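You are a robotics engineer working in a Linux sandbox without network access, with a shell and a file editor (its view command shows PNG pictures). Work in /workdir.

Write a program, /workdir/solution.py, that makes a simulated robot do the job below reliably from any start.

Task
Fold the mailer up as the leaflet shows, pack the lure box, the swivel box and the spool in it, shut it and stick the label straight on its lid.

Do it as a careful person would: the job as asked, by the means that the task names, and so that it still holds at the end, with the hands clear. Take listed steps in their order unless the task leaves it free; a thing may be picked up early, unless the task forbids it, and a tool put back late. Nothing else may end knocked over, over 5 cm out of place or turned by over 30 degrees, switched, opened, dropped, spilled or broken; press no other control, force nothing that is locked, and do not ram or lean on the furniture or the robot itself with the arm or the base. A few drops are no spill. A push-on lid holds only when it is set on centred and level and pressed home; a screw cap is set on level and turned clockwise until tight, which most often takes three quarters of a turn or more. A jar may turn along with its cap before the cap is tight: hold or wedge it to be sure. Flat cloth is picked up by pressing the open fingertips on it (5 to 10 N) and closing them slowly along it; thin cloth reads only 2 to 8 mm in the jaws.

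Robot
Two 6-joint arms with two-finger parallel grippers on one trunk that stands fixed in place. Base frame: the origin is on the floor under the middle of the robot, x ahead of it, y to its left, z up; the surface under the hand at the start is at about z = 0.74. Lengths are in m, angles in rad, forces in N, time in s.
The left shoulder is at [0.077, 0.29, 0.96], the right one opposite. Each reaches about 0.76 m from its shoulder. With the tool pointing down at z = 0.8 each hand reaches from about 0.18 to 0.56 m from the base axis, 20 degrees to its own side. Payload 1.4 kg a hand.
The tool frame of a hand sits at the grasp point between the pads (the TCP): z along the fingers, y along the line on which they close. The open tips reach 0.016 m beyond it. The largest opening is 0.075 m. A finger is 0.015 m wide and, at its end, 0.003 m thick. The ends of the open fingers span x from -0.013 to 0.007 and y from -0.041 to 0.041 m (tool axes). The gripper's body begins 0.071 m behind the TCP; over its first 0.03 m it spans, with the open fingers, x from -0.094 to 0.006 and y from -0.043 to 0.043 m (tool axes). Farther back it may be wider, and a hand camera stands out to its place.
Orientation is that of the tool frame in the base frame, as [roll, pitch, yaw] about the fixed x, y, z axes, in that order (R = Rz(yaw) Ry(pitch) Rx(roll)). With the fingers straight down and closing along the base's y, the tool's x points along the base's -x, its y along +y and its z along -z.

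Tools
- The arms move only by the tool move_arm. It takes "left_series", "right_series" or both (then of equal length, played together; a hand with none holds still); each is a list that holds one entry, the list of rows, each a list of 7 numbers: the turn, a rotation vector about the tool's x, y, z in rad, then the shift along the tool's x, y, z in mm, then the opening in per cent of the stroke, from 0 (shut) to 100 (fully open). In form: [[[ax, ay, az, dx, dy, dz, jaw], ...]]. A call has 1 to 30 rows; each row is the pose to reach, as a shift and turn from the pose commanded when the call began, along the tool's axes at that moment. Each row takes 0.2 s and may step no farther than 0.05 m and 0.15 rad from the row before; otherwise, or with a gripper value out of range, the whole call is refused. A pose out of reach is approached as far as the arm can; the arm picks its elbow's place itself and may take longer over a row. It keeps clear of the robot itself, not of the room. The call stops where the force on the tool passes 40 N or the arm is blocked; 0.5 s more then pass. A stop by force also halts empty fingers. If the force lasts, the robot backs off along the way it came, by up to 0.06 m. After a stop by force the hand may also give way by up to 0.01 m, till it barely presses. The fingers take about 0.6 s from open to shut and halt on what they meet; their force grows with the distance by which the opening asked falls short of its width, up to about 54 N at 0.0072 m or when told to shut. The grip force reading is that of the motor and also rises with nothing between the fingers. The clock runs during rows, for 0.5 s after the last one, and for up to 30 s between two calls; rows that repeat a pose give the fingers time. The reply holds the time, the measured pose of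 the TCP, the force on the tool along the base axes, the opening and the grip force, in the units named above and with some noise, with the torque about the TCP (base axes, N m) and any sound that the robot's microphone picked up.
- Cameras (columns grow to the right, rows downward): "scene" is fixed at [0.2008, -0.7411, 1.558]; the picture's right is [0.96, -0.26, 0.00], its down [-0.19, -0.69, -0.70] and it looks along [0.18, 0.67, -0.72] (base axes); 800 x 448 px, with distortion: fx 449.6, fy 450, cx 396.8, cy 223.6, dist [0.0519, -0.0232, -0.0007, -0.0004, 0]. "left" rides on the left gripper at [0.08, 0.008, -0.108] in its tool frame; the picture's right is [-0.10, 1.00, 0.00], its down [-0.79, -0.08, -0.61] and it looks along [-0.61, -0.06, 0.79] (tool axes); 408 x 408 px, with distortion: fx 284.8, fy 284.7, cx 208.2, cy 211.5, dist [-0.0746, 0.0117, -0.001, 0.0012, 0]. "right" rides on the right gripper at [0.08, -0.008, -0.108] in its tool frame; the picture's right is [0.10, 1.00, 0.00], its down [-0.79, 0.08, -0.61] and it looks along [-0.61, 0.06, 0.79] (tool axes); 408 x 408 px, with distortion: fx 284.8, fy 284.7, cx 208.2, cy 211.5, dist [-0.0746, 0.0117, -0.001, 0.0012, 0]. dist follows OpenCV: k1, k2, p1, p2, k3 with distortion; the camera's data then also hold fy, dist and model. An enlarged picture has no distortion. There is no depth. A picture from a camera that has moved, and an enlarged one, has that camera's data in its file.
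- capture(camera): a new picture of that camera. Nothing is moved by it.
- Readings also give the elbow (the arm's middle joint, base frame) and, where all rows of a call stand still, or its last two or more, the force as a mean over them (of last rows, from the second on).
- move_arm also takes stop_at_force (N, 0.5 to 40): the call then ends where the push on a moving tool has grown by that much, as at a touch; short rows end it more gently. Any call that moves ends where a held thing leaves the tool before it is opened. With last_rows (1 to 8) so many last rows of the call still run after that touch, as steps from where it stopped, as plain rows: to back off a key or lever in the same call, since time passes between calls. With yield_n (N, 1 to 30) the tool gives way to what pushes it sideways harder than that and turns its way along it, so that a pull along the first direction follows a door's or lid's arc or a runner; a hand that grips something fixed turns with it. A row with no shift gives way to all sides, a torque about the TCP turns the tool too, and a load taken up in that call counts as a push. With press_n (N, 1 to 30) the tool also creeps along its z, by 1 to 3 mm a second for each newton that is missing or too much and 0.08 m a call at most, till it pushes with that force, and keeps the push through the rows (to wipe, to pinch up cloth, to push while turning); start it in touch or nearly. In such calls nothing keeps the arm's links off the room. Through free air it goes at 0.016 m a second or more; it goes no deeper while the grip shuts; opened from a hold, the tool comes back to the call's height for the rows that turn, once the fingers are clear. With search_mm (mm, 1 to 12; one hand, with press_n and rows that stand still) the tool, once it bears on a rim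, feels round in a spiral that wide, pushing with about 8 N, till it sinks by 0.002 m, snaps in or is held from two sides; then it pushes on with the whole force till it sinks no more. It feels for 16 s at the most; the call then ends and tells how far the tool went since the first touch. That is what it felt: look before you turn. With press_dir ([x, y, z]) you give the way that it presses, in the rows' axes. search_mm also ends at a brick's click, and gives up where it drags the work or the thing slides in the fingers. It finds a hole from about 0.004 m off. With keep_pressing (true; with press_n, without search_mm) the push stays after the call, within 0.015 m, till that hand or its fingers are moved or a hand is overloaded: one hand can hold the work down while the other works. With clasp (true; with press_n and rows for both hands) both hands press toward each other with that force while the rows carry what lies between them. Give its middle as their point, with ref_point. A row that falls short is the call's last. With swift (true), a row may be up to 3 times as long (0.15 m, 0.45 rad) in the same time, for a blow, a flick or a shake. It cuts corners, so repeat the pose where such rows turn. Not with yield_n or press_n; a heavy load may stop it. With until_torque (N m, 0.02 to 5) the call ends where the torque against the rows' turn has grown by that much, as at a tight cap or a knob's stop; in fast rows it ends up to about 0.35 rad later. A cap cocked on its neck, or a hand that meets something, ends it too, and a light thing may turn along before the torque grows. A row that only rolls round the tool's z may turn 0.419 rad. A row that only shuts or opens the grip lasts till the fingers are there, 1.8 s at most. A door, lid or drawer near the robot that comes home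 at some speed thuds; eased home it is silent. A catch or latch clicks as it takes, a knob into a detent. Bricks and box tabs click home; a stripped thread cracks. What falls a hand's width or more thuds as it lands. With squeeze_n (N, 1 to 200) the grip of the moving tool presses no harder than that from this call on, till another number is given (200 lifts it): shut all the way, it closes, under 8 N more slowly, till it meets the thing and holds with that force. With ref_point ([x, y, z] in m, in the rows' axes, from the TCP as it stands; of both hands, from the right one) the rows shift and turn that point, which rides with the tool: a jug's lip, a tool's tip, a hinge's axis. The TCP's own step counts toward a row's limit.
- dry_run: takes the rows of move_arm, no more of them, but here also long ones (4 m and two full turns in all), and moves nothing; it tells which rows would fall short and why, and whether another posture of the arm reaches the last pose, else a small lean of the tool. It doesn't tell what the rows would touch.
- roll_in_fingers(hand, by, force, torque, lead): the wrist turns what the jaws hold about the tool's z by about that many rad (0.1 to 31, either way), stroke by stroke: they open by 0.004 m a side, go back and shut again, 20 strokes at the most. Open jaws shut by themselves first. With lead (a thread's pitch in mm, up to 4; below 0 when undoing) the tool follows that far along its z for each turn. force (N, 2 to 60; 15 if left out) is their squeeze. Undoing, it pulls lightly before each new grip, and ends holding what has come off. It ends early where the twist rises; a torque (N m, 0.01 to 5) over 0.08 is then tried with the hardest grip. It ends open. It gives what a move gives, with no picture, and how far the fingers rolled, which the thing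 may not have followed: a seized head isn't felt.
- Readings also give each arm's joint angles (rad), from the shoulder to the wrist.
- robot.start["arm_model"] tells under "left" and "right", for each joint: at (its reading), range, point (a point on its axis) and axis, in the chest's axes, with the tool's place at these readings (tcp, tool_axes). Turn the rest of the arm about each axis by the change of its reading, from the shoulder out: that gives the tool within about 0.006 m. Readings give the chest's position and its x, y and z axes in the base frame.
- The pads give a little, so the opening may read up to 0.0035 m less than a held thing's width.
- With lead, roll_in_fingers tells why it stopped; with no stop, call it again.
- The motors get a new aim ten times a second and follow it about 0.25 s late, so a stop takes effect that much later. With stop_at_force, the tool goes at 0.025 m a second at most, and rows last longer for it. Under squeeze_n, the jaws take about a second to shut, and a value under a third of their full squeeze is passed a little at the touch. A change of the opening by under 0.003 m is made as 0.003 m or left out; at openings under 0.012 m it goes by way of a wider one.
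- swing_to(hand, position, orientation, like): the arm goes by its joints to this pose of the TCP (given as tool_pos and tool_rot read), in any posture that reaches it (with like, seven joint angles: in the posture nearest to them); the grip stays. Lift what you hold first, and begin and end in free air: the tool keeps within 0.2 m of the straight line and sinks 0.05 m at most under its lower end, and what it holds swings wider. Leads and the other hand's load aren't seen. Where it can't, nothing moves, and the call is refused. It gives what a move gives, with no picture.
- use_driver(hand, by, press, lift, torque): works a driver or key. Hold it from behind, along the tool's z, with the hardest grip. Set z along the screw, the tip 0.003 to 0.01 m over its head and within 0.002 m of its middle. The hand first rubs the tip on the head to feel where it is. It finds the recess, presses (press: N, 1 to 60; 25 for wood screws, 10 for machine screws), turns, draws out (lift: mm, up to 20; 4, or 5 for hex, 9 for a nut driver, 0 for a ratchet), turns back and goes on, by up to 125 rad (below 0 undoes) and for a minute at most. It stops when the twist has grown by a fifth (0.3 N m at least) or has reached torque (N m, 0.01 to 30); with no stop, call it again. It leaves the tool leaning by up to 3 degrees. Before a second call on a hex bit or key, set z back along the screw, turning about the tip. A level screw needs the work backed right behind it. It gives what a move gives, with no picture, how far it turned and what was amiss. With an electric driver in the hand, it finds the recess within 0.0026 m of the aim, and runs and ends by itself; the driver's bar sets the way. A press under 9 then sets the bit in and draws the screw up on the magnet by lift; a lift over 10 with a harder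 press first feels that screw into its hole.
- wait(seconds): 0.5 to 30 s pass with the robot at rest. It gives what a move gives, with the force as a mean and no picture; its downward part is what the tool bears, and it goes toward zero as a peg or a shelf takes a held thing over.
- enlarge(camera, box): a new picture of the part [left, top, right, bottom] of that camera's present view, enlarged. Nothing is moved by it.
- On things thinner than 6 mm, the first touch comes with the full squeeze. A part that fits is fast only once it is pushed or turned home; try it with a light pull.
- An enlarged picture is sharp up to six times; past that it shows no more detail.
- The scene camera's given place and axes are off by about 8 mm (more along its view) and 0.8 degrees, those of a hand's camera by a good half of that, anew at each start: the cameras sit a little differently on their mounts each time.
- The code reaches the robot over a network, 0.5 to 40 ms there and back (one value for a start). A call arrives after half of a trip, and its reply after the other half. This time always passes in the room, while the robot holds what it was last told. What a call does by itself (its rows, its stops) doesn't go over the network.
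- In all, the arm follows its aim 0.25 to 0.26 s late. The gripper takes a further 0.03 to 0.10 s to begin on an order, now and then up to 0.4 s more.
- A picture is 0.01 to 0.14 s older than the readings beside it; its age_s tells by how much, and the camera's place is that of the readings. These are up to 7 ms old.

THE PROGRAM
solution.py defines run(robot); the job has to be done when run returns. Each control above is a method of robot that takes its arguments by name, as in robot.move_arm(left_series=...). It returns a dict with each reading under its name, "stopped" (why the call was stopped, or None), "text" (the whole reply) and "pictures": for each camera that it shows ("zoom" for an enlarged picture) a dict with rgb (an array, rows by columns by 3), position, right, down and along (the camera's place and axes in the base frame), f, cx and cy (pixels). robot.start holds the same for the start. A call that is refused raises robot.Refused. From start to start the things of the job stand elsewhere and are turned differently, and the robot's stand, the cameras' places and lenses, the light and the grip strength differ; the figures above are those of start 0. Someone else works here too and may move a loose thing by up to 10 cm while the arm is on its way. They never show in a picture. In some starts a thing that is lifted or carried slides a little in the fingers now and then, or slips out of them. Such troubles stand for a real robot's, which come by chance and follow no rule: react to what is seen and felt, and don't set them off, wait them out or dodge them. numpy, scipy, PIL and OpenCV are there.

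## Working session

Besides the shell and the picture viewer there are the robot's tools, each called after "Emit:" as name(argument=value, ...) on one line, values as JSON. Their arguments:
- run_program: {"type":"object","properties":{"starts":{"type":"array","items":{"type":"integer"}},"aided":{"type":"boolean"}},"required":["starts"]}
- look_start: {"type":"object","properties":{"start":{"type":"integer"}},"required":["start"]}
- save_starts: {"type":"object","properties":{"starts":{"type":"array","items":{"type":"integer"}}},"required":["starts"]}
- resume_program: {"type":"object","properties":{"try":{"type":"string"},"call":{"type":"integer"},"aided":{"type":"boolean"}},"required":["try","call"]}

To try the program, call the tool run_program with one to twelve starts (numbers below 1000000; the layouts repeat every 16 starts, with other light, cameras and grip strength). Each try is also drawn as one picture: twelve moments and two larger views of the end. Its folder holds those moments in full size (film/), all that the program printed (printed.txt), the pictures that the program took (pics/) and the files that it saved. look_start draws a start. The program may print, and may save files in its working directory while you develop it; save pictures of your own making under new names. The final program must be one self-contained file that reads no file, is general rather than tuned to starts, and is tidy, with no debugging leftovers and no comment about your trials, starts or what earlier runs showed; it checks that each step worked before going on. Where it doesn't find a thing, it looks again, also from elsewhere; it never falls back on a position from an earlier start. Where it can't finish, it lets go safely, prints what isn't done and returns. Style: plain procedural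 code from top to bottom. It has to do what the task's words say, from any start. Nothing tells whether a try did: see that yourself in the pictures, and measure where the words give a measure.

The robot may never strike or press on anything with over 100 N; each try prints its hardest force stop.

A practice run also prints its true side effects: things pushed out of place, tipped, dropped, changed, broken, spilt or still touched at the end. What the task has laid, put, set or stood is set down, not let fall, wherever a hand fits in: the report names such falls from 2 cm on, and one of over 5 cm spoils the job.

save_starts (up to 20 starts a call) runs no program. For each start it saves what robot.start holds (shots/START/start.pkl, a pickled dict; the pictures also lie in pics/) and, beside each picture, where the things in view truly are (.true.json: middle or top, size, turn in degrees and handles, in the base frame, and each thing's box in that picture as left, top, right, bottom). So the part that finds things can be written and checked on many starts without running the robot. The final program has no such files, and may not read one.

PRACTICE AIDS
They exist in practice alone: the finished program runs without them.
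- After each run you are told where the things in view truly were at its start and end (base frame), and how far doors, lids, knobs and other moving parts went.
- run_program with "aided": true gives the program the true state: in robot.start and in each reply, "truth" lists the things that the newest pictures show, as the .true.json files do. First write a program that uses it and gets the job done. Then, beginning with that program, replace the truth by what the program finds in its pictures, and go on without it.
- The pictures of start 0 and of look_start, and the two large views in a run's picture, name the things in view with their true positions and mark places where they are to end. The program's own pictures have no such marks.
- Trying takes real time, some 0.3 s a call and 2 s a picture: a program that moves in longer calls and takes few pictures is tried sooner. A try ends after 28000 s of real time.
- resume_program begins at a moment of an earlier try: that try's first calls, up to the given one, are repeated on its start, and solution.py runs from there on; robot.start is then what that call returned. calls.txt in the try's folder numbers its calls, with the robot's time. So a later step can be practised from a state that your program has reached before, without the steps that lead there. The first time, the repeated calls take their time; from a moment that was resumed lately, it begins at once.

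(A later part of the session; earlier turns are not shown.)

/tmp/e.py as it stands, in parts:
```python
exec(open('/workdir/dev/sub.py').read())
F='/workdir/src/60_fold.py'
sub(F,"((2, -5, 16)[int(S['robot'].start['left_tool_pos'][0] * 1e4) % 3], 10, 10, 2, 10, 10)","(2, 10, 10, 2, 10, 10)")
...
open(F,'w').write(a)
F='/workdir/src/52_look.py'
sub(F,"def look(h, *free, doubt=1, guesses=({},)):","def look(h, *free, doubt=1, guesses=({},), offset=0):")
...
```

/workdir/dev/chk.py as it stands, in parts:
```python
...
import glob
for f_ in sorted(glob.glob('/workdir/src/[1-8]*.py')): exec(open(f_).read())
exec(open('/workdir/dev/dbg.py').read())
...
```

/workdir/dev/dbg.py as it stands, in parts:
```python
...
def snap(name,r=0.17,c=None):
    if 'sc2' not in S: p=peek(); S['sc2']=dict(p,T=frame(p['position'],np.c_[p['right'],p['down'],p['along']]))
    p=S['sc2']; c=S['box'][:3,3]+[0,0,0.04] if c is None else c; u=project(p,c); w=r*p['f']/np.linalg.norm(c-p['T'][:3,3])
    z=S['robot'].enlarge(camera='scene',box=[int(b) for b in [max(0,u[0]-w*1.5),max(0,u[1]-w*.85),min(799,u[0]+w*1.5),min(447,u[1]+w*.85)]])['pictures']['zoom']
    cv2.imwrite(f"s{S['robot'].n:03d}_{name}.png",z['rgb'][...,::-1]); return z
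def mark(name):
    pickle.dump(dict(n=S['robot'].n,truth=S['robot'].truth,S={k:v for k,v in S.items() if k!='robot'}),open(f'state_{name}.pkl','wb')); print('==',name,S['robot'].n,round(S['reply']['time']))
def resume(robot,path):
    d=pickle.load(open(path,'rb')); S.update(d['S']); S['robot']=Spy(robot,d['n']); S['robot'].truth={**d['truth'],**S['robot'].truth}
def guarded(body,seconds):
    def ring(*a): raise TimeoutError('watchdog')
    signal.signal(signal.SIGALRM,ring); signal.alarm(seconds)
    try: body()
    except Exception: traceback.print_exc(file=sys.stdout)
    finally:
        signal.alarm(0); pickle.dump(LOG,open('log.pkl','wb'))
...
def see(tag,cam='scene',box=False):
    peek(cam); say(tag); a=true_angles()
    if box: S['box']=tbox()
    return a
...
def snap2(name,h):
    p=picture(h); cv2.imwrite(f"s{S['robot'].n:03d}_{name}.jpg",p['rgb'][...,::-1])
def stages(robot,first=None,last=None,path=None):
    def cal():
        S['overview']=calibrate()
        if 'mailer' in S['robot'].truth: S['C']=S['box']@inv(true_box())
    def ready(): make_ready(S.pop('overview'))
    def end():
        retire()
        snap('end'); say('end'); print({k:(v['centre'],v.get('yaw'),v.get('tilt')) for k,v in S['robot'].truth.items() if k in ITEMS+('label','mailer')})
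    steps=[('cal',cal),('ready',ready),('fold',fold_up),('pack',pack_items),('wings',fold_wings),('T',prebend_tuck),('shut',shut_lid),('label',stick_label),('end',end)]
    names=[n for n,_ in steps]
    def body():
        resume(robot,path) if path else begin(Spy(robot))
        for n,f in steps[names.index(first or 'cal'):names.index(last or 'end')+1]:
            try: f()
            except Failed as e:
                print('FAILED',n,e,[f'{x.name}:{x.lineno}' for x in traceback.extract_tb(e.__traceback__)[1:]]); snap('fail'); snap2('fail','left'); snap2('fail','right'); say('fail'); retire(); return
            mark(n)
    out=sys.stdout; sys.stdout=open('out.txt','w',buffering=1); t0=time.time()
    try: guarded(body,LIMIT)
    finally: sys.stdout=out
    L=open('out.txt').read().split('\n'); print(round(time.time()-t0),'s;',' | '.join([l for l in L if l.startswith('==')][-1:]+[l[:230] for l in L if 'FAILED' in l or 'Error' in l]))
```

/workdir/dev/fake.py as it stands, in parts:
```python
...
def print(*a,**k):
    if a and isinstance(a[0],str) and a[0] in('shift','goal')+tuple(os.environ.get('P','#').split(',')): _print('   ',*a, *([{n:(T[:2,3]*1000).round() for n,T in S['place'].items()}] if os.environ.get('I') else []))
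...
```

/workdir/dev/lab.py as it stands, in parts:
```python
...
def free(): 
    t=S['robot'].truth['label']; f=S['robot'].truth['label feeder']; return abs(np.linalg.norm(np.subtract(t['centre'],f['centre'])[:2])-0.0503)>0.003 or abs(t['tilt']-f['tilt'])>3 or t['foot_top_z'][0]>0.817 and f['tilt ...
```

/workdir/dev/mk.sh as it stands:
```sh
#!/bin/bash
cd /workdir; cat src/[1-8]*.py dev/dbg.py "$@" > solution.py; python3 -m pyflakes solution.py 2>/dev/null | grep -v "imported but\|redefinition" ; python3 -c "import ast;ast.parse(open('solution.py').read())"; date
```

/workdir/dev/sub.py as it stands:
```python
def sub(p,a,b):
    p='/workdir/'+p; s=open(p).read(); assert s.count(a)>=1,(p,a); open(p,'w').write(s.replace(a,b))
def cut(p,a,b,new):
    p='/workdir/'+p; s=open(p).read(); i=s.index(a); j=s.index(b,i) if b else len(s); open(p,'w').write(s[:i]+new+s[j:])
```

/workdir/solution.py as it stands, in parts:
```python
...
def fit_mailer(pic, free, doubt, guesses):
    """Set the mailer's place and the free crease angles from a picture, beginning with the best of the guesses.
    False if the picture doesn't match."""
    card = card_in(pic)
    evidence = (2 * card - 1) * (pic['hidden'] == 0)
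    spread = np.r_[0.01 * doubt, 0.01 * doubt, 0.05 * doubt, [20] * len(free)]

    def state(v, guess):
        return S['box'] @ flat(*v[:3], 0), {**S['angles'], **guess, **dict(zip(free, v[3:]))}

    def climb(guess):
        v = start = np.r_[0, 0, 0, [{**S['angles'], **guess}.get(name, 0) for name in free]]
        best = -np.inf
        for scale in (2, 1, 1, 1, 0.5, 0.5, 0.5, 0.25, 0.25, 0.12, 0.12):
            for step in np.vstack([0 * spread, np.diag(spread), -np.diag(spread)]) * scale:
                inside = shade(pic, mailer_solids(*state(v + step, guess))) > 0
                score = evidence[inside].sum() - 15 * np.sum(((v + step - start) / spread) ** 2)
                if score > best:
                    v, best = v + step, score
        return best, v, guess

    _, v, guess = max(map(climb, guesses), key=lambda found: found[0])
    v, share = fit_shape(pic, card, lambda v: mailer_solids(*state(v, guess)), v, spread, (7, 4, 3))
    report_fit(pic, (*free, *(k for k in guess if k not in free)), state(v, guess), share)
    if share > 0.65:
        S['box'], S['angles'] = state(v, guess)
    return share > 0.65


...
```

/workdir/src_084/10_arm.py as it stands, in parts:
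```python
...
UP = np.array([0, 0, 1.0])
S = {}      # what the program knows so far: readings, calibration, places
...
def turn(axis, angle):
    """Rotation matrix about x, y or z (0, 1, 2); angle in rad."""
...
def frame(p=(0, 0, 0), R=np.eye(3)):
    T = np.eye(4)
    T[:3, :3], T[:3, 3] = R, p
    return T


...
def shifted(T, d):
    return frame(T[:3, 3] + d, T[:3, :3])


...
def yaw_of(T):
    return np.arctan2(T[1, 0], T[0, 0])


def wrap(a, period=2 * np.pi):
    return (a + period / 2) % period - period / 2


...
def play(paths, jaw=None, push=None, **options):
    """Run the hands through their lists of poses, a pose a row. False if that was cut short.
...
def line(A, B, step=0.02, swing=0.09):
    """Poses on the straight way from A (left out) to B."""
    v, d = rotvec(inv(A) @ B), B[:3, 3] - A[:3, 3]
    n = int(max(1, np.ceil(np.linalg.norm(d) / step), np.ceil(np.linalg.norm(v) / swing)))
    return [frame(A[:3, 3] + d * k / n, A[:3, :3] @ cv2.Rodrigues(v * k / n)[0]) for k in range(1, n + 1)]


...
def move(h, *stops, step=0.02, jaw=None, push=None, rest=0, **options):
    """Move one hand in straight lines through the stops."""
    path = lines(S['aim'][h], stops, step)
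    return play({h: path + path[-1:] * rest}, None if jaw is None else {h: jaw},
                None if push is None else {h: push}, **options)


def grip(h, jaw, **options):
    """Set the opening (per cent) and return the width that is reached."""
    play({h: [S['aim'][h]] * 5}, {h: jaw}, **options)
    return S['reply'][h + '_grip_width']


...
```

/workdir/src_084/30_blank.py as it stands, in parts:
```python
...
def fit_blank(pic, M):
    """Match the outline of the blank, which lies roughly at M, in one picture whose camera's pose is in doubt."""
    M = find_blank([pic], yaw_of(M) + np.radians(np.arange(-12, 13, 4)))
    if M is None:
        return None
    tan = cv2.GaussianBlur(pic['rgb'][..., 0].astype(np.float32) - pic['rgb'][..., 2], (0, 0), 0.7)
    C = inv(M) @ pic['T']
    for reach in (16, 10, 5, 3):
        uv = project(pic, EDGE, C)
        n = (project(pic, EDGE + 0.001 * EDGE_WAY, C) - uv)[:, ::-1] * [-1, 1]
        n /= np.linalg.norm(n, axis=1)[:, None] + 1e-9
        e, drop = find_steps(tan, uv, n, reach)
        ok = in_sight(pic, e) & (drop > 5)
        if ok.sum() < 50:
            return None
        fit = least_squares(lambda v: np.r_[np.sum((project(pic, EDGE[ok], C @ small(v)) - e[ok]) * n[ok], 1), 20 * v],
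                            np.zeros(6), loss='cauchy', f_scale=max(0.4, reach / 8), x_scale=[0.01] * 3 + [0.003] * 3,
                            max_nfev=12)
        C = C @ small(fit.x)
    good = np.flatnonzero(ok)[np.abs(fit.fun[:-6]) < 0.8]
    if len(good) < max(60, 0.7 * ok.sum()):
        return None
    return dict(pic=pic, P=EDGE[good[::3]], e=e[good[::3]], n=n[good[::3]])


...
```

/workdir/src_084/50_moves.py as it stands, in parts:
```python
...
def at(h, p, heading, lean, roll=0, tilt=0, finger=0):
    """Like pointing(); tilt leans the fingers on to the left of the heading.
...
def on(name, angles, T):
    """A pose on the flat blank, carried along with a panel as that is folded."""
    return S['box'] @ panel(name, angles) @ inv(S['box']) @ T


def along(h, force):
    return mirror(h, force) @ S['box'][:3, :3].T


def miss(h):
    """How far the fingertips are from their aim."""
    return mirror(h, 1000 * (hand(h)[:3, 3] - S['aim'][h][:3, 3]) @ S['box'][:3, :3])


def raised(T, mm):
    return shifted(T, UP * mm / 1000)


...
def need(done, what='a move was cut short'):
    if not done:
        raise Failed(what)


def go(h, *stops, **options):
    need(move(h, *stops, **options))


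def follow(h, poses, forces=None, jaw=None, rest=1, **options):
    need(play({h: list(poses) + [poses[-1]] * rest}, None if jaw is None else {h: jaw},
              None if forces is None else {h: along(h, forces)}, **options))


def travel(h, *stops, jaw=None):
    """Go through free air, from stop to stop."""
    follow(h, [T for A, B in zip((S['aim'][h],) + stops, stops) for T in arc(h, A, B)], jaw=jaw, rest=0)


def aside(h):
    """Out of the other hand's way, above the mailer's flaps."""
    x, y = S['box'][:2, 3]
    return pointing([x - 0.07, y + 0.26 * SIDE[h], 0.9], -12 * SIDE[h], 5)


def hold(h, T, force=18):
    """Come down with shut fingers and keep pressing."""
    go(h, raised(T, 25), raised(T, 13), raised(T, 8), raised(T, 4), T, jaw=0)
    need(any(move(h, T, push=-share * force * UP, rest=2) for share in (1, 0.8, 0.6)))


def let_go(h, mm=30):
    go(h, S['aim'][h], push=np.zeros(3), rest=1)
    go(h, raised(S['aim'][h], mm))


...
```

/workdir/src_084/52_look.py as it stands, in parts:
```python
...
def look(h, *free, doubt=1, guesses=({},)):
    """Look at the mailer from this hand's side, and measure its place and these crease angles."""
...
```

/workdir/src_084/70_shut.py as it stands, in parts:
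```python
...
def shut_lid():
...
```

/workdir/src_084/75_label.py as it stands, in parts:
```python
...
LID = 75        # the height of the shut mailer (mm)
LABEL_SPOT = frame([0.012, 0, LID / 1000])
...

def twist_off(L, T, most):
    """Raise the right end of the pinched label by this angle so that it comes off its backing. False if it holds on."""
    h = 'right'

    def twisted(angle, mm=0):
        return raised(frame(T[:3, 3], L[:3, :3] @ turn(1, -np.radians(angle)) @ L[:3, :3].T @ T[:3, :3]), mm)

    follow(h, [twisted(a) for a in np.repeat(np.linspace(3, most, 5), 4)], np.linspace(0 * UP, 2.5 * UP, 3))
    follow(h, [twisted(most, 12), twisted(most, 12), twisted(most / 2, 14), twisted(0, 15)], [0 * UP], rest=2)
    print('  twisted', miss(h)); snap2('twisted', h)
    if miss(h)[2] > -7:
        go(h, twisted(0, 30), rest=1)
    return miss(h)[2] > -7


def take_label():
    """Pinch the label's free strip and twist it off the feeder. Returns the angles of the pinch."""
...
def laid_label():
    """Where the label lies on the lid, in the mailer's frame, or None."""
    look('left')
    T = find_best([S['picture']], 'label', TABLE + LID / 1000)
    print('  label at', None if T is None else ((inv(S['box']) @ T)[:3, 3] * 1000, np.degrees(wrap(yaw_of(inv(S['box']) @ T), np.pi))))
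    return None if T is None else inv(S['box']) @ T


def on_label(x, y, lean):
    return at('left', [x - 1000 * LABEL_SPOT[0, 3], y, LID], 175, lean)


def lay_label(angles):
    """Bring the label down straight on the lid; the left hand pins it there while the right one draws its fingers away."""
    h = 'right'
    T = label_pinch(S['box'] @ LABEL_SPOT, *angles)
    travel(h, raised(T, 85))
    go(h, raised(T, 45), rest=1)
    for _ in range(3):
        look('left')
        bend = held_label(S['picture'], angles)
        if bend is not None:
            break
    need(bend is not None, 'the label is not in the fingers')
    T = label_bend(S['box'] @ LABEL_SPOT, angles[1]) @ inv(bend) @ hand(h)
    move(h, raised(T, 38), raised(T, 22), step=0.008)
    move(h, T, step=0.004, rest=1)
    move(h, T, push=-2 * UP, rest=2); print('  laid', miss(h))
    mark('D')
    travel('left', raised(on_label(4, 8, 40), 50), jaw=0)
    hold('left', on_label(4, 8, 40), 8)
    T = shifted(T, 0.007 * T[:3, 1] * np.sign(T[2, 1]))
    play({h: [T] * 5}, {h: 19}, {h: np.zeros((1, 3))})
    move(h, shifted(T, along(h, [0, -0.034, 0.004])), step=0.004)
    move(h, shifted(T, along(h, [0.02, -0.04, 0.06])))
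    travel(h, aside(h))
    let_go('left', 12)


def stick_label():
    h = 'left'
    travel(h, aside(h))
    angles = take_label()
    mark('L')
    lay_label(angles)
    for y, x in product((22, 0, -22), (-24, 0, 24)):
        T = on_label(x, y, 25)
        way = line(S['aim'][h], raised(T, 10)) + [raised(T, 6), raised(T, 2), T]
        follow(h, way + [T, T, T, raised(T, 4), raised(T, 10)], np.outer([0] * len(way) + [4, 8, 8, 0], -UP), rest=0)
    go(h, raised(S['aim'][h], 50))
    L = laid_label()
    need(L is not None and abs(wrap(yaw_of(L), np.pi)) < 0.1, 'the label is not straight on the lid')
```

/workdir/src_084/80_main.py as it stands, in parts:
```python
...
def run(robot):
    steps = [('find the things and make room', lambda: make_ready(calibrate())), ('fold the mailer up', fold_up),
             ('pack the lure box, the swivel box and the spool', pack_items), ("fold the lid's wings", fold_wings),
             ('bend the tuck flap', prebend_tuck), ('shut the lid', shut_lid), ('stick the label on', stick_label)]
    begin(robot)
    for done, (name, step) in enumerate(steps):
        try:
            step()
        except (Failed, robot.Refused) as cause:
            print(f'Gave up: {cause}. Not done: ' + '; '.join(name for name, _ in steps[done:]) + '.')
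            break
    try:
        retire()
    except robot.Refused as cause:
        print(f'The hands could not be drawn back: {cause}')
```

```bash
cd /workdir; sed -i "s#F='/workdir/src/60_fold.py'#F='src/60_fold.py'#; s#F='/workdir/src/52_look.py'#F='src/52_look.py'#" /tmp/e.py; python3 /tmp/e.py; cat > /tmp/e2.py <<'E'
exec(open('/workdir/dev/sub.py').read())
F='src/75_label.py'
sub(F,'''def twist_off(L, T, most):
    """Raise the right end of the pinched label by this angle so that it comes off its backing. False if it holds on."""
    h = 'right'

    def twisted(angle, mm=0):
        return raised(frame(T[:3, 3], L[:3, :3] @ turn(1, -np.radians(angle)) @ L[:3, :3].T @ T[:3, :3]), mm)

    follow(h, [twisted(a) for a in np.repeat(np.linspace(3, most, 5), 4)], np.linspace(0 * UP, 2.5 * UP, 3))
    follow(h, [twisted(most, 12), twisted(most, 12), twisted(most / 2, 14), twisted(0, 15)], [0 * UP], rest=2)
    print('  twisted', miss(h)); snap2('twisted', h)
    if miss(h)[2] > -7:
        go(h, twisted(0, 30), rest=1)
''','''def twisted(L, T, angle, mm=0):
    """The pose T turned so that the right end of a label at L rises by this angle, and raised."""
    return raised(frame(T[:3, 3], L[:3, :3] @ turn(1, -np.radians(angle)) @ L[:3, :3].T @ T[:3, :3]), mm)


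def twist_off(L, T, most):
    """Twist the pinched label by this angle so that it comes off its backing. False if it holds on."""
    h = 'right'
    follow(h, [twisted(L, T, a) for a in np.repeat(np.linspace(3, most, 5), 4)], np.linspace(0 * UP, 2.5 * UP, 3))
    follow(h, [twisted(L, T, share * most, mm) for share, mm in ((1, 12), (1, 12), (0.5, 14), (0, 15))], [0 * UP], rest=2)
    print('  twisted', miss(h)); snap2('twisted', h)
    if miss(h)[2] > -7:
        go(h, raised(T, 30), rest=1)
''')
sub(F,'''def lay_label(angles):
    """Bring the label down straight on the lid; the left hand pins it there while the right one draws its fingers away."""
''','''def leave_label():
    """The left hand pins the label while the right one opens and draws away. A finger that the glue holds is twisted free."""
    h, T = 'right', S['aim']['right']
    travel('left', raised(on_label(4, 8, 40), 50), jaw=0)
    hold('left', on_label(4, 8, 40), 13)
    T = shifted(T, 0.007 * T[:3, 1] * np.sign(T[2, 1]))
    play({h: [T] * 5}, {h: 19}, {h: np.zeros((1, 3))})
    for angle in (16, -16, 26, -26):
        pinned = miss('left')[1]
        move(h, shifted(T, along(h, [0, -0.015, 0.002])), step=0.004, rest=1)
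        see('drawn'); print('  drawn', miss(h), miss('left'), pinned)
        if miss(h)[1] + pinned - miss('left')[1] < 7:
            break
        move(h, T, step=0.008)
        play({h: [twisted(S['box'], T, share * angle, 8 * share) for share in (0.2, 0.4, 0.6, 0.8, 1, 1, 1, 1, 0.7, 0.35, 0)]})
    move(h, shifted(T, along(h, [0, -0.034, 0.004])), step=0.004)
    move(h, shifted(T, along(h, [0.02, -0.04, 0.06])))
    travel(h, aside(h))
    let_go('left', 12)


def lay_label(angles):
    """Bring the label down straight on the lid."""
''')
cut(F,"    travel('left', raised(on_label(4, 8, 40), 50), jaw=0)\n    hold('left', on_label(4, 8, 40), 8)","def stick_label","\n\n")
cut(F,"def stick_label",None,'''def press_label():
    h = 'left'
    L = laid_label()
    centre = 1000 * (LABEL_SPOT if L is None else L)[:2, 3]
    travel(h, raised(on_lid_at(*centre, 25), 40), jaw=0)
    for y, x in product((22, 0, -22), (-24, 0, 24)):
        T = on_lid_at(centre[0] + x, centre[1] + y, 25)
        way = line(S['aim'][h], raised(T, 10)) + [raised(T, 6), raised(T, 2), T]
        follow(h, way + [T, T, T, raised(T, 4), raised(T, 10)], np.outer([0] * len(way) + [4, 8, 8, 0], -UP), rest=0)
    go(h, raised(S['aim'][h], 50))


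def stick_label():
    travel('left', aside('left'))
    angles = take_label()
    mark('L')
    lay_label(angles)
    leave_label()
    press_label()
    L = laid_label()
    need(L is not None and abs(wrap(yaw_of(L), np.pi)) < 0.1, 'the label is not straight on the lid')
''')
sub(F,'''def on_label(x, y, lean):
    return at('left', [x - 1000 * LABEL_SPOT[0, 3], y, LID], 175, lean)''','''def on_lid_at(x, y, lean):
    """The left hand's pose with its fingertips at this point of the shut lid."""
    return at('left', [-x, y, LID], 175, lean)''')
sub(F,"on_label(4, 8, 40)","on_lid_at(8, 8, 40)")
sub(F,"    let_go('left', 12)\n","    let_go('left', 50)\n")
sub(F,"    look('left')\n    T = find_best","    look('left', doubt=2)\n    T = find_best")
sub('src/80_main.py',"('stick the label on', stick_label)]","('stick the label on', stick_label),\n             ('see that the lid is still shut', shut_lid)]")
sub('dev/dbg.py',"('label',stick_label),","('label',stick_label),('still',shut_lid),")
E
python3 /tmp/e2.py; sed -n '/^def leave_label/,$p' src/75_label.py; cat > dev/e42.py <<'E'
S['mute']=('lfe','lbe','lO','lT','lI','rfe','rbe','rO','rT','rI','B','lW','rW','F')
def run(robot):
    def body():
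        resume(robot,'/workdir/runs/084_start46/state_D.pkl')
        leave_label(); see('left'); press_label(); laid_label(); shut_lid(); see('end'); snap('end')
    guarded(body,400)
E
dev/mk.sh dev/e42.py
```

```text
def leave_label():
    """The left hand pins the label while the right one opens and draws away. A finger that the glue holds is twisted free."""
    h, T = 'right', S['aim']['right']
    travel('left', raised(on_lid_at(8, 8, 40), 50), jaw=0)
    hold('left', on_lid_at(8, 8, 40), 13)
    T = shifted(T, 0.007 * T[:3, 1] * np.sign(T[2, 1]))
    play({h: [T] * 5}, {h: 19}, {h: np.zeros((1, 3))})
    for angle in (16, -16, 26, -26):
        pinned = miss('left')[1]
        move(h, shifted(T, along(h, [0, -0.015, 0.002])), step=0.004, rest=1)
        see('drawn'); print('  drawn', miss(h), miss('left'), pinned)
        if miss(h)[1] + pinned - miss('left')[1] < 7:
            break
        move(h, T, step=0.008)
        play({h: [twisted(S['box'], T, share * angle, 8 * share) for share in (0.2, 0.4, 0.6, 0.8, 1, 1, 1, 1, 0.7, 0.35, 0)]})
    move(h, shifted(T, along(h, [0, -0.034, 0.004])), step=0.004)
    move(h, shifted(T, along(h, [0.02, -0.04, 0.06])))
    travel(h, aside(h))
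    let_go('left', 50)


def lay_label(angles):
    """Bring the label down straight on the lid."""
    h = 'right'
    T = label_pinch(S['box'] @ LABEL_SPOT, *angles)
    travel(h, raised(T, 85))
    go(h, raised(T, 45), rest=1)
    for _ in range(3):
        look('left')
        bend = held_label(S['picture'], angles)
        if bend is not None:
            break
    need(bend is not None, 'the label is not in the fingers')
    T = label_bend(S['box'] @ LABEL_SPOT, angles[1]) @ inv(bend) @ hand(h)
    move(h, raised(T, 38), raised(T, 22), step=0.008)
    move(h, T, step=0.004, rest=1)
    move(h, T, push=-2 * UP, rest=2); print('  laid', miss(h))
    mark('D')


def press_label():
    h = 'left'
    L = laid_label()
    centre = 1000 * (LABEL_SPOT if L is None else L)[:2, 3]
    travel(h, raised(on_lid_at(*centre, 25), 40), jaw=0)
    for y, x in product((22, 0, -22), (-24, 0, 24)):
        T = on_lid_at(centre[0] + x, centre[1] + y, 25)
        way = line(S['aim'][h], raised(T, 10)) + [raised(T, 6), raised(T, 2), T]
        follow(h, way + [T, T, T, raised(T, 4), raised(T, 10)], np.outer([0] * len(way) + [4, 8, 8, 0], -UP), rest=0)
    go(h, raised(S['aim'][h], 50))


def stick_label():
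    travel('left', aside('left'))
    angles = take_label()
    mark('L')
    lay_label(angles)
    leave_label()
    press_label()
    L = laid_label()
    need(L is not None and abs(wrap(yaw_of(L), np.pi)) < 0.1, 'the label is not straight on the lid')
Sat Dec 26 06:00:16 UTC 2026
```

Emit:
resume_program(try="084_start46", call=448, aided=true)

```text
start 46: the program ran to its end; ended at 923 s after 31 calls; force stops 0; side effects: none; picture: runs/085_start46/film.png
truly, at the start (base frame, m): mailer middle [0.412, -0.145, 0.741], turned -86.0 degrees; lure box middle [0.366, 0.184, 0.748], turned 83.0 degrees; mailer inside top [0.416, -0.144, 0.743], turned -86.0 degrees; swivel box middle [0.439, 0.241, 0.748], turned -79.0 degrees; spool middle [0.565, 0.107, 0.748], turned 86.0 degrees; label middle [0.408, -0.506, 0.815], turned -80.0 degrees; mailer left front ear middle [0.322, -0.04, 0.741], turned to -0.0 degrees (shut 90.0, open 0.0); mailer right front ear middle [0.338, -0.261, 0.741], turned to -0.0 degrees (shut 90.0, open 0.0); mailer front wall middle [0.329, -0.151, 0.741], turned to -0.0 degrees (shut 90.0, open 0.0); mailer left inner wall middle [0.397, 0.063, 0.741], turned to 0.0 degrees (shut 90.0, open 0.0); mailer left wall top middle [0.4, 0.025, 0.741], turned to 0.0 degrees (shut 90.0, open 0.0); mailer left outer wall middle [0.403, -0.015, 0.741], turned to -0.0 degrees (shut 90.0, open 0.0); mailer right outer wall middle [0.421, -0.274, 0.741], turned to -0.0 degrees (shut 90.0, open 0.0); mailer right wall top middle [0.424, -0.314, 0.741], turned to 0.0 degrees (shut 90.0, open 0.0); mailer right back ear middle [0.502, -0.249, 0.741], turned to 0.0 degrees (shut 90.0, open 0.0); mailer right inner wall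 middle [0.427, -0.353, 0.741], turned to 0.0 degrees (shut 90.0, open 0.0)
truly, at the end (base frame, m): label middle [0.435, -0.063, 0.815], turned -81.0 degrees; mailer right wall top middle [0.438, -0.136, 0.815], turned to 89.7 degrees (shut 90.0, open 0.0); mailer left wall top middle [0.412, 0.042, 0.815], turned to 81.4 degrees (shut 90.0, open 0.0); mailer right front ear middle [0.411, -0.14, 0.777], turned to 89.4 degrees (shut 90.0, open 0.0); mailer right outer wall middle [0.438, -0.139, 0.778], turned to 89.6 degrees (shut 90.0, open 0.0); mailer right inner wall middle [0.437, -0.132, 0.779], turned to 89.7 degrees (shut 90.0, open 0.0); mailer right lid wing middle [0.439, -0.126, 0.786], turned to 92.6 degrees (shut 90.0, open 0.0); mailer left lid wing middle [0.416, 0.035, 0.786], turned to 89.2 degrees (shut 90.0, open 0.0); mailer left outer wall middle [0.411, 0.046, 0.778], turned to 89.7 degrees (shut 90.0, open 0.0); mailer left inner wall middle [0.412, 0.039, 0.78], turned to 97.9 degrees (shut 90.0, open 0.0); label feeder middle [0.457, -0.498, 0.777], turned -80.0 degrees; mailer lid middle [0.425, -0.047, 0.812], turned to 91.5 degrees (shut 90.0, open 0.0); mailer front wall middle [0.377, -0.054, 0.778], turned to 89.3 degrees (shut 90.0, open 0.0); mailer tuck flap middle [0.38, -0.053, 0.777], turned to 88.2 degrees (shut 90.0, open 0.0); mailer back wall middle [0.471, -0.04, 0.778], turned to 91.0 degrees (shut 90.0, open 0.0)
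truly, parts that move: mailer left front ear turns from 90 (shut) to 0 (open) degrees: -0 at the start, -0 to 166.9 on the way, 89.4 at the end; mailer right front ear turns from 90 (shut) to 0 (open) degrees: -0 at the start, -0 to 165.7 on the way, 89.4 at the end; mailer front wall turns from 90 (shut) to 0 (open) degrees: -0 at the start, -0.3 to 91 on the way, 89.3 at the end; mailer left inner wall turns from 90 (shut) to 0 (open) degrees: 0 at the start, 0 to 111.5 on the way, 97.9 at the end; mailer left wall top turns from 90 (shut) to 0 (open) degrees: 0 at the start, 0 to 91.3 on the way, 81.4 at the end; mailer left outer wall turns from 90 (shut) to 0 (open) degrees: -0 at the start, -0 to 90 on the way, 89.7 at the end; mailer right outer wall turns from 90 (shut) to 0 (open) degrees: -0 at the start, -0 to 90.1 on the way, 89.6 at the end; mailer right wall top turns from 90 (shut) to 0 (open) degrees: 0 at the start, 0 to 91.8 on the way, 89.7 at the end
[454] drawn: M(425,-47,741,y-82,t0) Lid=92 Tuck=88
  drawn [0.4 1.  1.7] [ 1.5 -0.7 -0.6] -0.6826488456697575
[460] left: M(425,-47,741,y-82,t0) Lid=92 Tuck=88
  [462] look l 0.99 M(415,-58,-83) err(0,-0,-0.3) 
  label at (array([15.8,  8.3, 75. ]), np.float64(-0.6880364979636611))
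  [475] look l 0.98 M(415,-59,-83) err(-1,0,-0.3) 
  label at (array([15.8,  8.1, 75. ]), np.float64(-0.47464805481592204))
  [477] look l 0.99 M(415,-60,-84) err(-2,1,-0.1) Lid=119/92 Tuck=90/88
[478] end: M(425,-47,741,y-82,t0) Lid~=92 Tuck~=88
```

```bash
cd /workdir; cat > dev/e42.py <<'E'
S['mute']=('lfe','lbe','lO','lT','lI','rfe','rbe','rO','rT','rI','B','lW','rW','F')
def run(robot):
    def body():
        global hold
        resume(robot,'/workdir/runs/084_start46/state_D.pkl')
        H=hold
        def hold(h,T,f): H(h,T,8)
        leave_label(); see('left'); print(S['robot'].truth['label'])
    guarded(body,200)
E
dev/mk.sh dev/e42.py
```

```text
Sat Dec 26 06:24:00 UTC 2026
```

Emit:
resume_program(try="084_start46", call=448, aided=true)

```text
start 46: the program ran to its end; ended at 882 s after 12 calls; force stops 0; side effects: none; picture: runs/086_start46/film.png
truly, at the start (base frame, m): mailer middle [0.412, -0.145, 0.741], turned -86.0 degrees; lure box middle [0.366, 0.184, 0.748], turned 83.0 degrees; mailer inside top [0.416, -0.144, 0.743], turned -86.0 degrees; swivel box middle [0.439, 0.241, 0.748], turned -79.0 degrees; spool middle [0.565, 0.107, 0.748], turned 86.0 degrees; label middle [0.408, -0.506, 0.815], turned -80.0 degrees; mailer left front ear middle [0.322, -0.04, 0.741], turned to -0.0 degrees (shut 90.0, open 0.0); mailer right front ear middle [0.338, -0.261, 0.741], turned to -0.0 degrees (shut 90.0, open 0.0); mailer front wall middle [0.329, -0.151, 0.741], turned to -0.0 degrees (shut 90.0, open 0.0); mailer left inner wall middle [0.397, 0.063, 0.741], turned to 0.0 degrees (shut 90.0, open 0.0); mailer left wall top middle [0.4, 0.025, 0.741], turned to 0.0 degrees (shut 90.0, open 0.0); mailer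 left outer wall middle [0.403, -0.015, 0.741], turned to -0.0 degrees (shut 90.0, open 0.0); mailer right outer wall middle [0.421, -0.274, 0.741], turned to -0.0 degrees (shut 90.0, open 0.0); mailer right wall top middle [0.424, -0.314, 0.741], turned to 0.0 degrees (shut 90.0, open 0.0); mailer right back ear middle [0.502, -0.249, 0.741], turned to 0.0 degrees (shut 90.0, open 0.0); mailer right inner wall middle [0.427, -0.353, 0.741], turned to 0.0 degrees (shut 90.0, open 0.0)
truly, at the end (base frame, m): label middle [0.435, -0.064, 0.815], turned -81.0 degrees; mailer lid middle [0.425, -0.047, 0.813], turned to 91.4 degrees (shut 90.0, open 0.0); mailer back wall middle [0.471, -0.04, 0.778], turned to 91.0 degrees (shut 90.0, open 0.0); mailer left wall top middle [0.412, 0.042, 0.815], turned to 81.4 degrees (shut 90.0, open 0.0); mailer right wall top middle [0.438, -0.136, 0.815], turned to 89.7 degrees (shut 90.0, open 0.0); mailer tuck flap middle [0.38, -0.053, 0.778], turned to 88.3 degrees (shut 90.0, open 0.0); mailer front wall middle [0.377, -0.054, 0.778], turned to 89.3 degrees (shut 90.0, open 0.0); mailer left lid wing middle [0.416, 0.035, 0.786], turned to 89.2 degrees (shut 90.0, open 0.0); mailer right lid wing middle [0.439, -0.126, 0.786], turned to 92.6 degrees (shut 90.0, open 0.0); mailer right inner wall middle [0.437, -0.132, 0.779], turned to 89.7 degrees (shut 90.0, open 0.0); mailer left outer wall middle [0.411, 0.046, 0.778], turned to 89.7 degrees (shut 90.0, open 0.0); mailer right outer wall middle [0.438, -0.139, 0.778], turned to 89.6 degrees (shut 90.0, open 0.0); mailer right front ear middle [0.411, -0.14, 0.777], turned to 89.4 degrees (shut 90.0, open 0.0); label feeder middle [0.457, -0.498, 0.777], turned -80.0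 degrees
truly, parts that move: mailer left front ear turns from 90 (shut) to 0 (open) degrees: -0 at the start, -0 to -0 on the way, -0 at the end; mailer right front ear turns from 90 (shut) to 0 (open) degrees: -0 at the start, -0 to 89.4 on the way, 89.4 at the end; mailer front wall turns from 90 (shut) to 0 (open) degrees: -0 at the start, -0 to 89.3 on the way, 89.3 at the end; mailer left inner wall turns from 90 (shut) to 0 (open) degrees: 0 at the start, 0 to 0 on the way, 0 at the end; mailer left wall top turns from 90 (shut) to 0 (open) degrees: 0 at the start, 0 to 81.5 on the way, 81.4 at the end; mailer left outer wall turns from 90 (shut) to 0 (open) degrees: -0 at the start, -0 to 89.7 on the way, 89.7 at the end; mailer right outer wall turns from 90 (shut) to 0 (open) degrees: -0 at the start, -0 to 89.6 on the way, 89.6 at the end; mailer right wall top turns from 90 (shut) to 0 (open) degrees: 0 at the start, 0 to 89.7 on the way, 89.7 at the end
[454] drawn: M(425,-47,741,y-82,t0) Lid=92 Tuck=88
  drawn [-0.   1.2  1.8] [-0.4 -0.7  0.7] -0.5252094360467666
[460] left: M(425,-47,741,y-82,t0) Lid=91 Tuck=88
{'name': 'label', 'centre': [0.435, -0.064, 0.815], 'size': [0.076, 0.066, 0.0], 'yaw': -81.0, 'tilt': 2, 'foot_top_z': [0.813, 0.817]}
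```

```bash
cd /workdir; cat > dev/e42.py <<'E'
S['mute']=('lfe','lbe','lO','lT','lI','rfe','rbe','rO','rT','rI','B','lW','rW','F')
def run(robot):
    def body():
        resume(robot,'/workdir/runs/084_start46/state_D.pkl'); h='right'
        T=S['aim'][h]
        move(h,raised(T,6),push=np.zeros(3),rest=1); grip(h,18)
        T=shifted(T,along(h,[0,0.012,0])); move(h,raised(T,2),step=0.004,rest=1); print(grip(h,0)); move(h,T,push=-3*UP,rest=6); snap2('deep','left')
        leave_label(); see('left'); print(S['robot'].truth['label'])
    guarded(body,200)
E
dev/mk.sh dev/e42.py
```

```text
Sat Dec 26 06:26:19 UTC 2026
```

Emit:
resume_program(try="084_start46", call=448, aided=true)

```text
start 46: the program ran to its end; ended at 897 s after 22 calls; force stops 0; side effects: none; picture: runs/087_start46/film.png
truly, at the start (base frame, m): mailer middle [0.412, -0.145, 0.741], turned -86.0 degrees; lure box middle [0.366, 0.184, 0.748], turned 83.0 degrees; mailer inside top [0.416, -0.144, 0.743], turned -86.0 degrees; swivel box middle [0.439, 0.241, 0.748], turned -79.0 degrees; spool middle [0.565, 0.107, 0.748], turned 86.0 degrees; label middle [0.408, -0.506, 0.815], turned -80.0 degrees; mailer left front ear middle [0.322, -0.04, 0.741], turned to -0.0 degrees (shut 90.0, open 0.0); mailer right front ear middle [0.338, -0.261, 0.741], turned to -0.0 degrees (shut 90.0, open 0.0); mailer front wall middle [0.329, -0.151, 0.741], turned to -0.0 degrees (shut 90.0, open 0.0); mailer left inner wall middle [0.397, 0.063, 0.741], turned to 0.0 degrees (shut 90.0, open 0.0); mailer left wall top middle [0.4, 0.025, 0.741], turned to 0.0 degrees (shut 90.0, open 0.0); mailer left outer wall middle [0.403, -0.015, 0.741], turned to -0.0 degrees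 (shut 90.0, open 0.0); mailer right outer wall middle [0.421, -0.274, 0.741], turned to -0.0 degrees (shut 90.0, open 0.0); mailer right wall top middle [0.424, -0.314, 0.741], turned to 0.0 degrees (shut 90.0, open 0.0); mailer right back ear middle [0.502, -0.249, 0.741], turned to 0.0 degrees (shut 90.0, open 0.0); mailer right inner wall middle [0.427, -0.353, 0.741], turned to 0.0 degrees (shut 90.0, open 0.0)
truly, at the end (base frame, m): label middle [0.445, -0.065, 0.815], turned -81.0 degrees; mailer lid middle [0.422, -0.052, 0.812], turned to 91.5 degrees (shut 90.0, open 0.0); mailer left wall top middle [0.411, 0.037, 0.815], turned to 81.4 degrees (shut 90.0, open 0.0); mailer back wall middle [0.469, -0.046, 0.778], turned to 91.0 degrees (shut 90.0, open 0.0); mailer right wall top middle [0.434, -0.142, 0.815], turned to 89.7 degrees (shut 90.0, open 0.0); mailer tuck flap middle [0.378, -0.058, 0.777], turned to 88.2 degrees (shut 90.0, open 0.0); mailer front wall middle [0.375, -0.059, 0.778], turned to 89.3 degrees (shut 90.0, open 0.0); mailer left lid wing middle [0.415, 0.03, 0.786], turned to 89.2 degrees (shut 90.0, open 0.0); mailer right lid wing middle [0.435, -0.132, 0.786], turned to 92.5 degrees (shut 90.0, open 0.0); mailer left outer wall middle [0.41, 0.04, 0.778], turned to 89.7 degrees (shut 90.0, open 0.0); mailer right inner wall middle [0.433, -0.138, 0.779], turned to 89.7 degrees (shut 90.0, open 0.0); mailer right outer wall middle [0.434, -0.145, 0.778], turned to 89.6 degrees (shut 90.0, open 0.0); mailer right front ear middle [0.407, -0.145, 0.777], turned to 89.4 degrees (shut 90.0, open 0.0); label feeder middle [0.457, -0.498, 0.777], turned -80.0 degrees
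truly, parts that move: mailer left front ear turns from 90 (shut) to 0 (open) degrees: -0 at the start, -0 to -0 on the way, -0 at the end; mailer right front ear turns from 90 (shut) to 0 (open) degrees: -0 at the start, -0 to 89.4 on the way, 89.4 at the end; mailer front wall turns from 90 (shut) to 0 (open) degrees: -0 at the start, -0 to 89.4 on the way, 89.3 at the end; mailer left inner wall turns from 90 (shut) to 0 (open) degrees: 0 at the start, 0 to 0 on the way, 0 at the end; mailer left wall top turns from 90 (shut) to 0 (open) degrees: 0 at the start, 0 to 81.5 on the way, 81.4 at the end; mailer left outer wall turns from 90 (shut) to 0 (open) degrees: -0 at the start, -0 to 89.7 on the way, 89.7 at the end; mailer right outer wall turns from 90 (shut) to 0 (open) degrees: -0 at the start, -0 to 89.6 on the way, 89.6 at the end; mailer right wall top turns from 90 (shut) to 0 (open) degrees: 0 at the start, 0 to 89.7 on the way, 89.7 at the end
0.0002
[460] drawn: M(416,-54,741,y-84,t0) Lid=92 Tuck=88
  drawn [3.6 7.4 2. ] [-2.6 -7.9 -0.7] -1.6021319333189785
[464] drawn: M(422,-52,741,y-83,t0) Lid=92 Tuck=88
  drawn [-0.6  1.1  2.1] [-1.7 -3.5 -0.6] -3.4766986040620744
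[470] left: M(422,-52,741,y-83,t0) Lid=92 Tuck=88
{'name': 'label', 'centre': [0.445, -0.065, 0.815], 'size': [0.076, 0.066, 0.0], 'yaw': -81.0, 'tilt': 3, 'foot_top_z': [0.813, 0.817]}
```

```bash
cd /workdir; cat > dev/final.py <<'E'
import ast, glob, re
DEV={'see','print','mark','snap','snap2','report_fit','draw','say'}
out=''
for f in sorted(glob.glob('/workdir/src/[1-8]*.py')):
    s=open(f).read()
    if not f.endswith('80_main.py'):
        lines=s.split('\n'); hits=[n for n in ast.walk(ast.parse(s)) if isinstance(n,ast.Expr) and isinstance(n.value,ast.Call) and getattr(n.value.func,'id','') in DEV]
        for n in sorted(hits,key=lambda n:(n.lineno,n.col_offset),reverse=True):
            assert n.lineno==n.end_lineno,(f,n.lineno)
            l=lines[n.lineno-1]; a,b=l[:n.col_offset],l[n.end_col_offset:]
            if a.strip(): l=a.rstrip().rstrip(';')+b
            else: l=a+b.lstrip('; ')
            lines[n.lineno-1]=l if l.strip() else None
        s='\n'.join(l for l in lines if l is not None)
    out+=s
out=re.sub(r'\n{4,}','\n\n\n',out).rstrip()+'\n'
t=ast.parse(out); open('/workdir/solution.py','w').write(out)
loads={n.id for n in ast.walk(t) if isinstance(n,ast.Name) and isinstance(n.ctx,ast.Load)}
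tops=[n.name for n in t.body if isinstance(n,(ast.FunctionDef,ast.ClassDef))]+[x.id for n in t.body if isinstance(n,ast.Assign) for g in n.targets for x in ast.walk(g) if isinstance(x,ast.Name)]
print('unused',[n for n in tops if n not in loads],'twice',{n for n in tops if tops.count(n)>1})
import builtins
for fn in [n for n in t.body if isinstance(n,ast.FunctionDef)]:
    st={x.id for x in ast.walk(fn) if isinstance(x,ast.Name) and isinstance(x.ctx,ast.Store)}|{a.arg for x in ast.walk(fn) if isinstance(x,ast.arguments) for a in x.args+x.kwonlyargs+[y for y in (x.vararg,x.kwarg) if y]}|{x.name for x in ast.walk(fn) if isinstance(x,(ast.FunctionDef,ast.ExceptHandler)) and x is not fn and x.name}
    ld={x.id for x in ast.walk(fn) if isinstance(x,ast.Name) and isinstance(x.ctx,ast.Load)}
    if st-ld-{'_'}: print(fn.name,'unused',st-ld-{'_'})
    und=ld-st-set(tops)-set(dir(builtins))-{'np','cv2','re','product','least_squares','Rot'}
    if und: print(fn.name,'UNDEFINED',und)
print(len(out.split('\n')),'lines; longest',max(map(len,out.split('\n'))),'; semicolons',[i for i,l in enumerate(out.split('\n')) if '; ' in l and '"' not in l and '#' not in l and "'; '" not in l])
E
python3 dev/final.py; sed -n '75,$p' src/30_blank.py; cat src/35_things.py
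```

```text
unused [] twice set()
calibrate unused {'attempt'}
2057 lines; longest 137 ; semicolons []
def clear_way(h, path, floor):
    hull = np.vstack([put(T, HULL) for T in path])
    return hull[:, 2].min() > floor and hull[:, 0].max() < 0.62 and min(room(h, T) for T in path) > 0.1


def calibration_views(h, M, count):
    """Views of the blank in arm postures that differ as much as they can."""
    target = put(M, [0, 0.04, 0])
    views = [view_pose(h, target, -SIDE[h] * heading, lean, roll, distance)
             for heading in (-20, 20, 60, 100, 140) for lean in (0, 20, 40) for roll in (-120, -80, -40, 0, 40, 80, 120)
             for distance in (0.29, 0.36)]
    views = [T for T in views if clear_way(h, [T], 0.835) and (T @ MOUNT[h])[2, 2] < -0.6
             and put(T, HULL)[:, 0].min() > 0.2 and (SIDE[h] * put(T, HULL)[:, 1]).min() > -0.17
             and put(T, HULL)[:, 1].max() < 0.42]
    Q = np.array([joints_for(h, T) for T in views]) * [2, 1.5, 1.5, 1.5, 1.5, 0.6]
    chosen = [int(np.argmin(np.linalg.norm(Q - Q.mean(0), axis=1)))]
    while len(chosen) < min(count, len(views)):
        chosen.append(int(np.argmax(np.linalg.norm(Q[:, None] - Q[chosen], axis=2).min(1))))
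    return [views[i] for i in chosen[:1] + sorted(chosen[1:], key=lambda i: Q[i, 5])]


def find_fingertips(pics):
    """The two open fingertips: what stays dark in all of a hand camera's pictures."""
    still = np.percentile([p['rgb'][..., 0] for p in pics], 80, axis=0).astype(np.float32)
    tips = []
    for left in (90, 248):
        patch = cv2.resize(still[140:220, left:left + 80], None, fx=5, fy=5, interpolation=cv2.INTER_CUBIC)
        dark = (patch < np.percentile(patch, [3, 60]).mean()).astype(np.uint8)
        _, labels, stats, _ = cv2.connectedComponentsWithStats(dark)
        v, u = np.nonzero(labels == 1 + stats[1:, 4].argmax())
        end = v < v.min() + 20
        tips.append([(u[end].mean() - 2) / 5 + left, (v[end].mean() - 2) / 5 + 140])
    return np.array(tips)


def solve_calibration(pics, M):
    """Set the joint offsets, camera mounts and blank's place that best explain the pictures. False if they don't."""
    fits = [fit for fit in (fit_blank(pic, M) for pic in pics) if fit]
    own = {h: [pic for pic in pics if pic['camera'] == h] for h in HANDS}
    tips = {h: find_fingertips(own[h]) for h in HANDS}
    aims = {h: joints_for(h, S['aim'][h]) - S['offset'][h] for h in HANDS}
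    spread = np.tile([0.04] * 6 + [0.008] * 3 + [0.005] * 3, 2)

    def errors(v):
        for k, h in enumerate(HANDS):
            S['offset'][h], S['mount'][h] = v[12 * k:12 * k + 6], MOUNT[h] @ small(v[12 * k + 6:12 * k + 12])
        S['box'] = flat(*v[24:])
        seen = [project(f['pic'], f['P'], inv(S['box']) @ place_camera(f['pic'])['T']) - f['e'] for f in fits]
        return [0.35 * np.sum(d * f['n'], 1) for d, f in zip(seen, fits)] + [v[:24] / spread] + [
            2 * (project(own[h][0], TIP_MARKS, S['mount'][h]) - tips[h]).ravel() for h in HANDS]

    start = np.r_[np.zeros(24), M[:2, 3], yaw_of(M)]
    solved = least_squares(lambda v: np.concatenate(errors(v)), start, loss='soft_l1', x_scale=0.01, max_nfev=20).x
    misfit = np.array([np.median(np.abs(e)) / 0.35 for e in errors(solved)[:len(fits)]])
    print('cal', misfit, solved[24:] * [1000, 1000, 57.3])
    good = min(sum(f['pic']['camera'] == h for f in fits) for h in HANDS) >= 4 and np.percentile(misfit, 85) < 2
    errors(solved if good else start)
    for h in HANDS:
        S['aim'][h] = forward(h, aims[h] + S['offset'][h])
    for pic in pics:
        place_camera(pic)
    return good


def survey(h):
    """Pictures of this hand's half of the table, from high up."""
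    pics = []
    for x, y, z, heading, lean in ((0.26, 0.09, 0.97, -20, 0), (0.42, 0.1, 1.05, -15, 26), (0.42, 0.31, 1.06, 22, 26),
                                   (0.31, 0.32, 1.02, 32, 14), (0.25, 0.33, 0.97, 9, 0)):
        T = pointing([x, y * SIDE[h], z], heading * SIDE[h], lean)
        play({h: arc(h, S['aim'][h], T) + [T]}, {h: 100})
        pics.append(picture(h))
    return pics


def calibrate():
    """Find the blank and calibrate both arms on it. Returns the pictures of the table."""
    play({h: arc(h, S['aim'][h], parked(h)) for h in HANDS})
    for attempt in range(3):
        overview = survey('left') + survey('right')
        M, pics = find_blank(overview, np.radians(np.arange(0, 360, 5))), []
        for h in HANDS if M is not None else ():
            for T in calibration_views(h, M, 7):
                path = arc(h, S['aim'][h], T)
                if clear_way(h, path, 0.825) and play({h: path + [T]}):
                    pics.append(picture(h))
            play({h: arc(h, S['aim'][h], parked(h))})
        if pics and solve_calibration(overview + pics, M):
            return overview
    raise Failed('the flat mailer was not found')


# ---------------------------------------------------------------- finding the things on the table

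SIZES = {'swivel box': (60, 42, 16), 'spool': (54, 54, 17), 'lure box': (95, 36, 17), 'label': (76, 66, 0.1)}
ITEMS = ('swivel box', 'spool', 'lure box')
FEEDER_TOP = TABLE + 0.075


def solid(name):
    """The corners of a thing; those of the feeder are given from the middle of its label."""
    if name == 'feeder':
        return block((-62, 62), (-34, 111), (-75, 1))
    if name == 'open mailer':
        return block((-148, 148), (-50, 55), (0, 235))
    length, width, height = SIZES[name]
    if name == 'spool':
        return np.array([[np.cos(a) * width / 2, np.sin(a) * width / 2, z] for a in np.arange(16) * np.pi / 8
                         for z in (0, height)]) / 1000
    return block((-length / 2, length / 2), (-width / 2, width / 2), (0, height))


def colour_of(pic, name):
    """An image that is 1 on this thing's colour and 0 on the other colours."""
    light, red, green = pic['light'], pic['red'], pic['green']
    if name == 'label':
        return np.clip(np.minimum((light + 0.1) / 0.6, 3 - np.abs(red) / 0.08), 0, 1)
    return np.clip({'swivel box': (-red - 0.12) / 0.5, 'lure box': np.minimum((red - 0.4) / 0.5, (green - 0.08) / 0.2),
                    'spool': np.minimum((green - 0.03) / 0.16, (0.5 - red) / 0.2)}[name], 0, 1)


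def find_in(pic, name, z):
    """Where the thing, resting at height z, is in this picture: how well it matches, and its pose. Or None."""
    image = colour_of(pic, name)
    mask = np.uint8((image > 0.5) & (pic['hidden'] == 0))
    if name == 'spool':
        for ring in cv2.findContours(np.uint8(colour_of(pic, 'lure box') > 0.5), cv2.RETR_EXTERNAL, 1)[0]:
            mask[filled(mask.shape, [ring[:, 0]]) > 0] = 0
    mask = cv2.morphologyEx(mask, cv2.MORPH_CLOSE, np.ones((5, 5)))
    if name == 'label':
        for ring in cv2.findContours(mask, cv2.RETR_EXTERNAL, 1)[0]:
            cv2.fillPoly(mask, [ring], 1)
        mask = cv2.morphologyEx(mask, cv2.MORPH_OPEN, cv2.getStructuringElement(cv2.MORPH_ELLIPSE, (9, 9)))
    found = []
    for ring in cv2.findContours(mask, cv2.RETR_EXTERNAL, cv2.CHAIN_APPROX_NONE)[0]:
        if len(ring) < 50 or ring.min() < 2 or ring.max() > len(mask) - 3:
            continue
        uv = cv2.convexHull(ring)[:, 0]
        corners = cv2.boxPoints(cv2.minAreaRect(np.float32(unproject(pic, uv, z + SIZES[name][2] / 2000)[:, :2])))
        long = max(corners[1] - corners[0], corners[2] - corners[1], key=np.linalg.norm)
        patch = filled(mask.shape, [uv])
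        for yaw in np.arctan2(long[1], long[0]) + np.array([0, np.pi / 2]):
            guess = [*corners.mean(0), yaw]
            shape = shade(pic, [put(flat(*guess, z), solid(name))])
            if np.sum(patch & shape) > 0.55 * np.sum(patch | shape):
                clean = cv2.GaussianBlur(np.maximum(image, cv2.erode(patch, np.ones((3, 3)))), (0, 0), 0.7)
                place, _ = fit_shape(pic, clean, lambda v: [put(flat(*v, z), solid(name))], guess, [0.01, 0.01, 0.3], (4, 3))
                shape = shade(pic, [put(flat(*place, z), solid(name))])
                found.append((np.sum(patch & shape) / np.sum(patch | shape), flat(*place, z)))
    return max((f for f in found if f[0] > 0.62), key=lambda f: f[0], default=None)


def find_best(pics, name, z=TABLE):
    """The thing's pose from the picture that shows it best, or None. Its y points away from the robot."""
    found = [(f[0] - 0.5 * np.linalg.norm(f[1][:3, 3] - pic['T'][:3, 3]), f[1]) for pic in pics
             for f in [find_in(pic, name, z)] if f and f[1][0, 3] < S['front edge'] + 0.5]
    T = max(found, key=lambda f: f[0], default=(0, None))[1]
    return T if T is None or T[0, 1] > 0 else T @ frame(R=turn(2, np.pi))


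def map_table(pics):
    """Find the table's front and left edges, the items, and what stands at the table's back."""
    blank = distances(filled(GRID.shape, [cells(put(S['box'], OUTLINE))]))
    bare = GRID[(blank > 2) & (blank < 12) & (GRID[..., 0] > S['box'][0, 3])]
    for h in HANDS:
        S['grey'][h] = 1 + np.median(np.vstack([sample(pic['rgb'], uv)[in_sight(pic, uv)] for pic in pics
                                                for uv in [project(pic, bare)] if pic['camera'] == h]), 0)
    seen = np.array([(overhead(pic, np.ones_like(pic['red'])) > 0) & (blank > 2) for pic in pics])
    red, light = [np.ma.median(np.ma.array([overhead(tint(pic), pic[key]) for pic in pics], mask=~seen), 0)
                  for key in ('red', 'light')]
    beyond = np.clip(red, 0, 0.1) * 6 - np.clip(light, -0.9, 0)
    x, y = GRID[:, 0, 0], GRID[0, :, 1]
    step = (beyond[:-6] - beyond[6:])[:, np.abs(y) < 0.4].mean(1).filled(0) * (x[3:-3] > 0.17) * (x[3:-3] < S['box'][0, 3])
    S['front edge'] = np.average(x[3:-3], weights=np.maximum(step - 0.7 * step.max(), 0))
    step = (beyond[:, 6:] - beyond[:, :-6])[(x > S['front edge'] + 0.04) & (x < S['front edge'] + 0.4)].mean(0).filled(0)
    S['left edge'] = y[3:-3][np.argmax(step * (y[3:-3] > 0.4))]
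    found = {name: find_best(pics, name) for name in ITEMS}
    found['feeder'] = find_best([pic for pic in pics if pic['camera'] == 'right'], 'label', FEEDER_TOP)
    S['place'] = {name: T for name, T in found.items() if T is not None}
    things = grown(filled(GRID.shape, [cells(put(T, solid(name))) for name, T in S['place'].items()]), 7)
    tall = (cv2.blur(red.filled(0), (5, 5)) > 0.05) & (things == 0)
    tall &= (GRID[..., 0] > S['front edge'] + 0.3) & (GRID[..., 1] < S['left edge'])
    barred = tall & grown(distances(~tall) > 14, 22) | (GRID[..., 1] > S['left edge'] + 0.012)
    S['open'] = CELL * (distances(barred) - distances(barred == 0))
```

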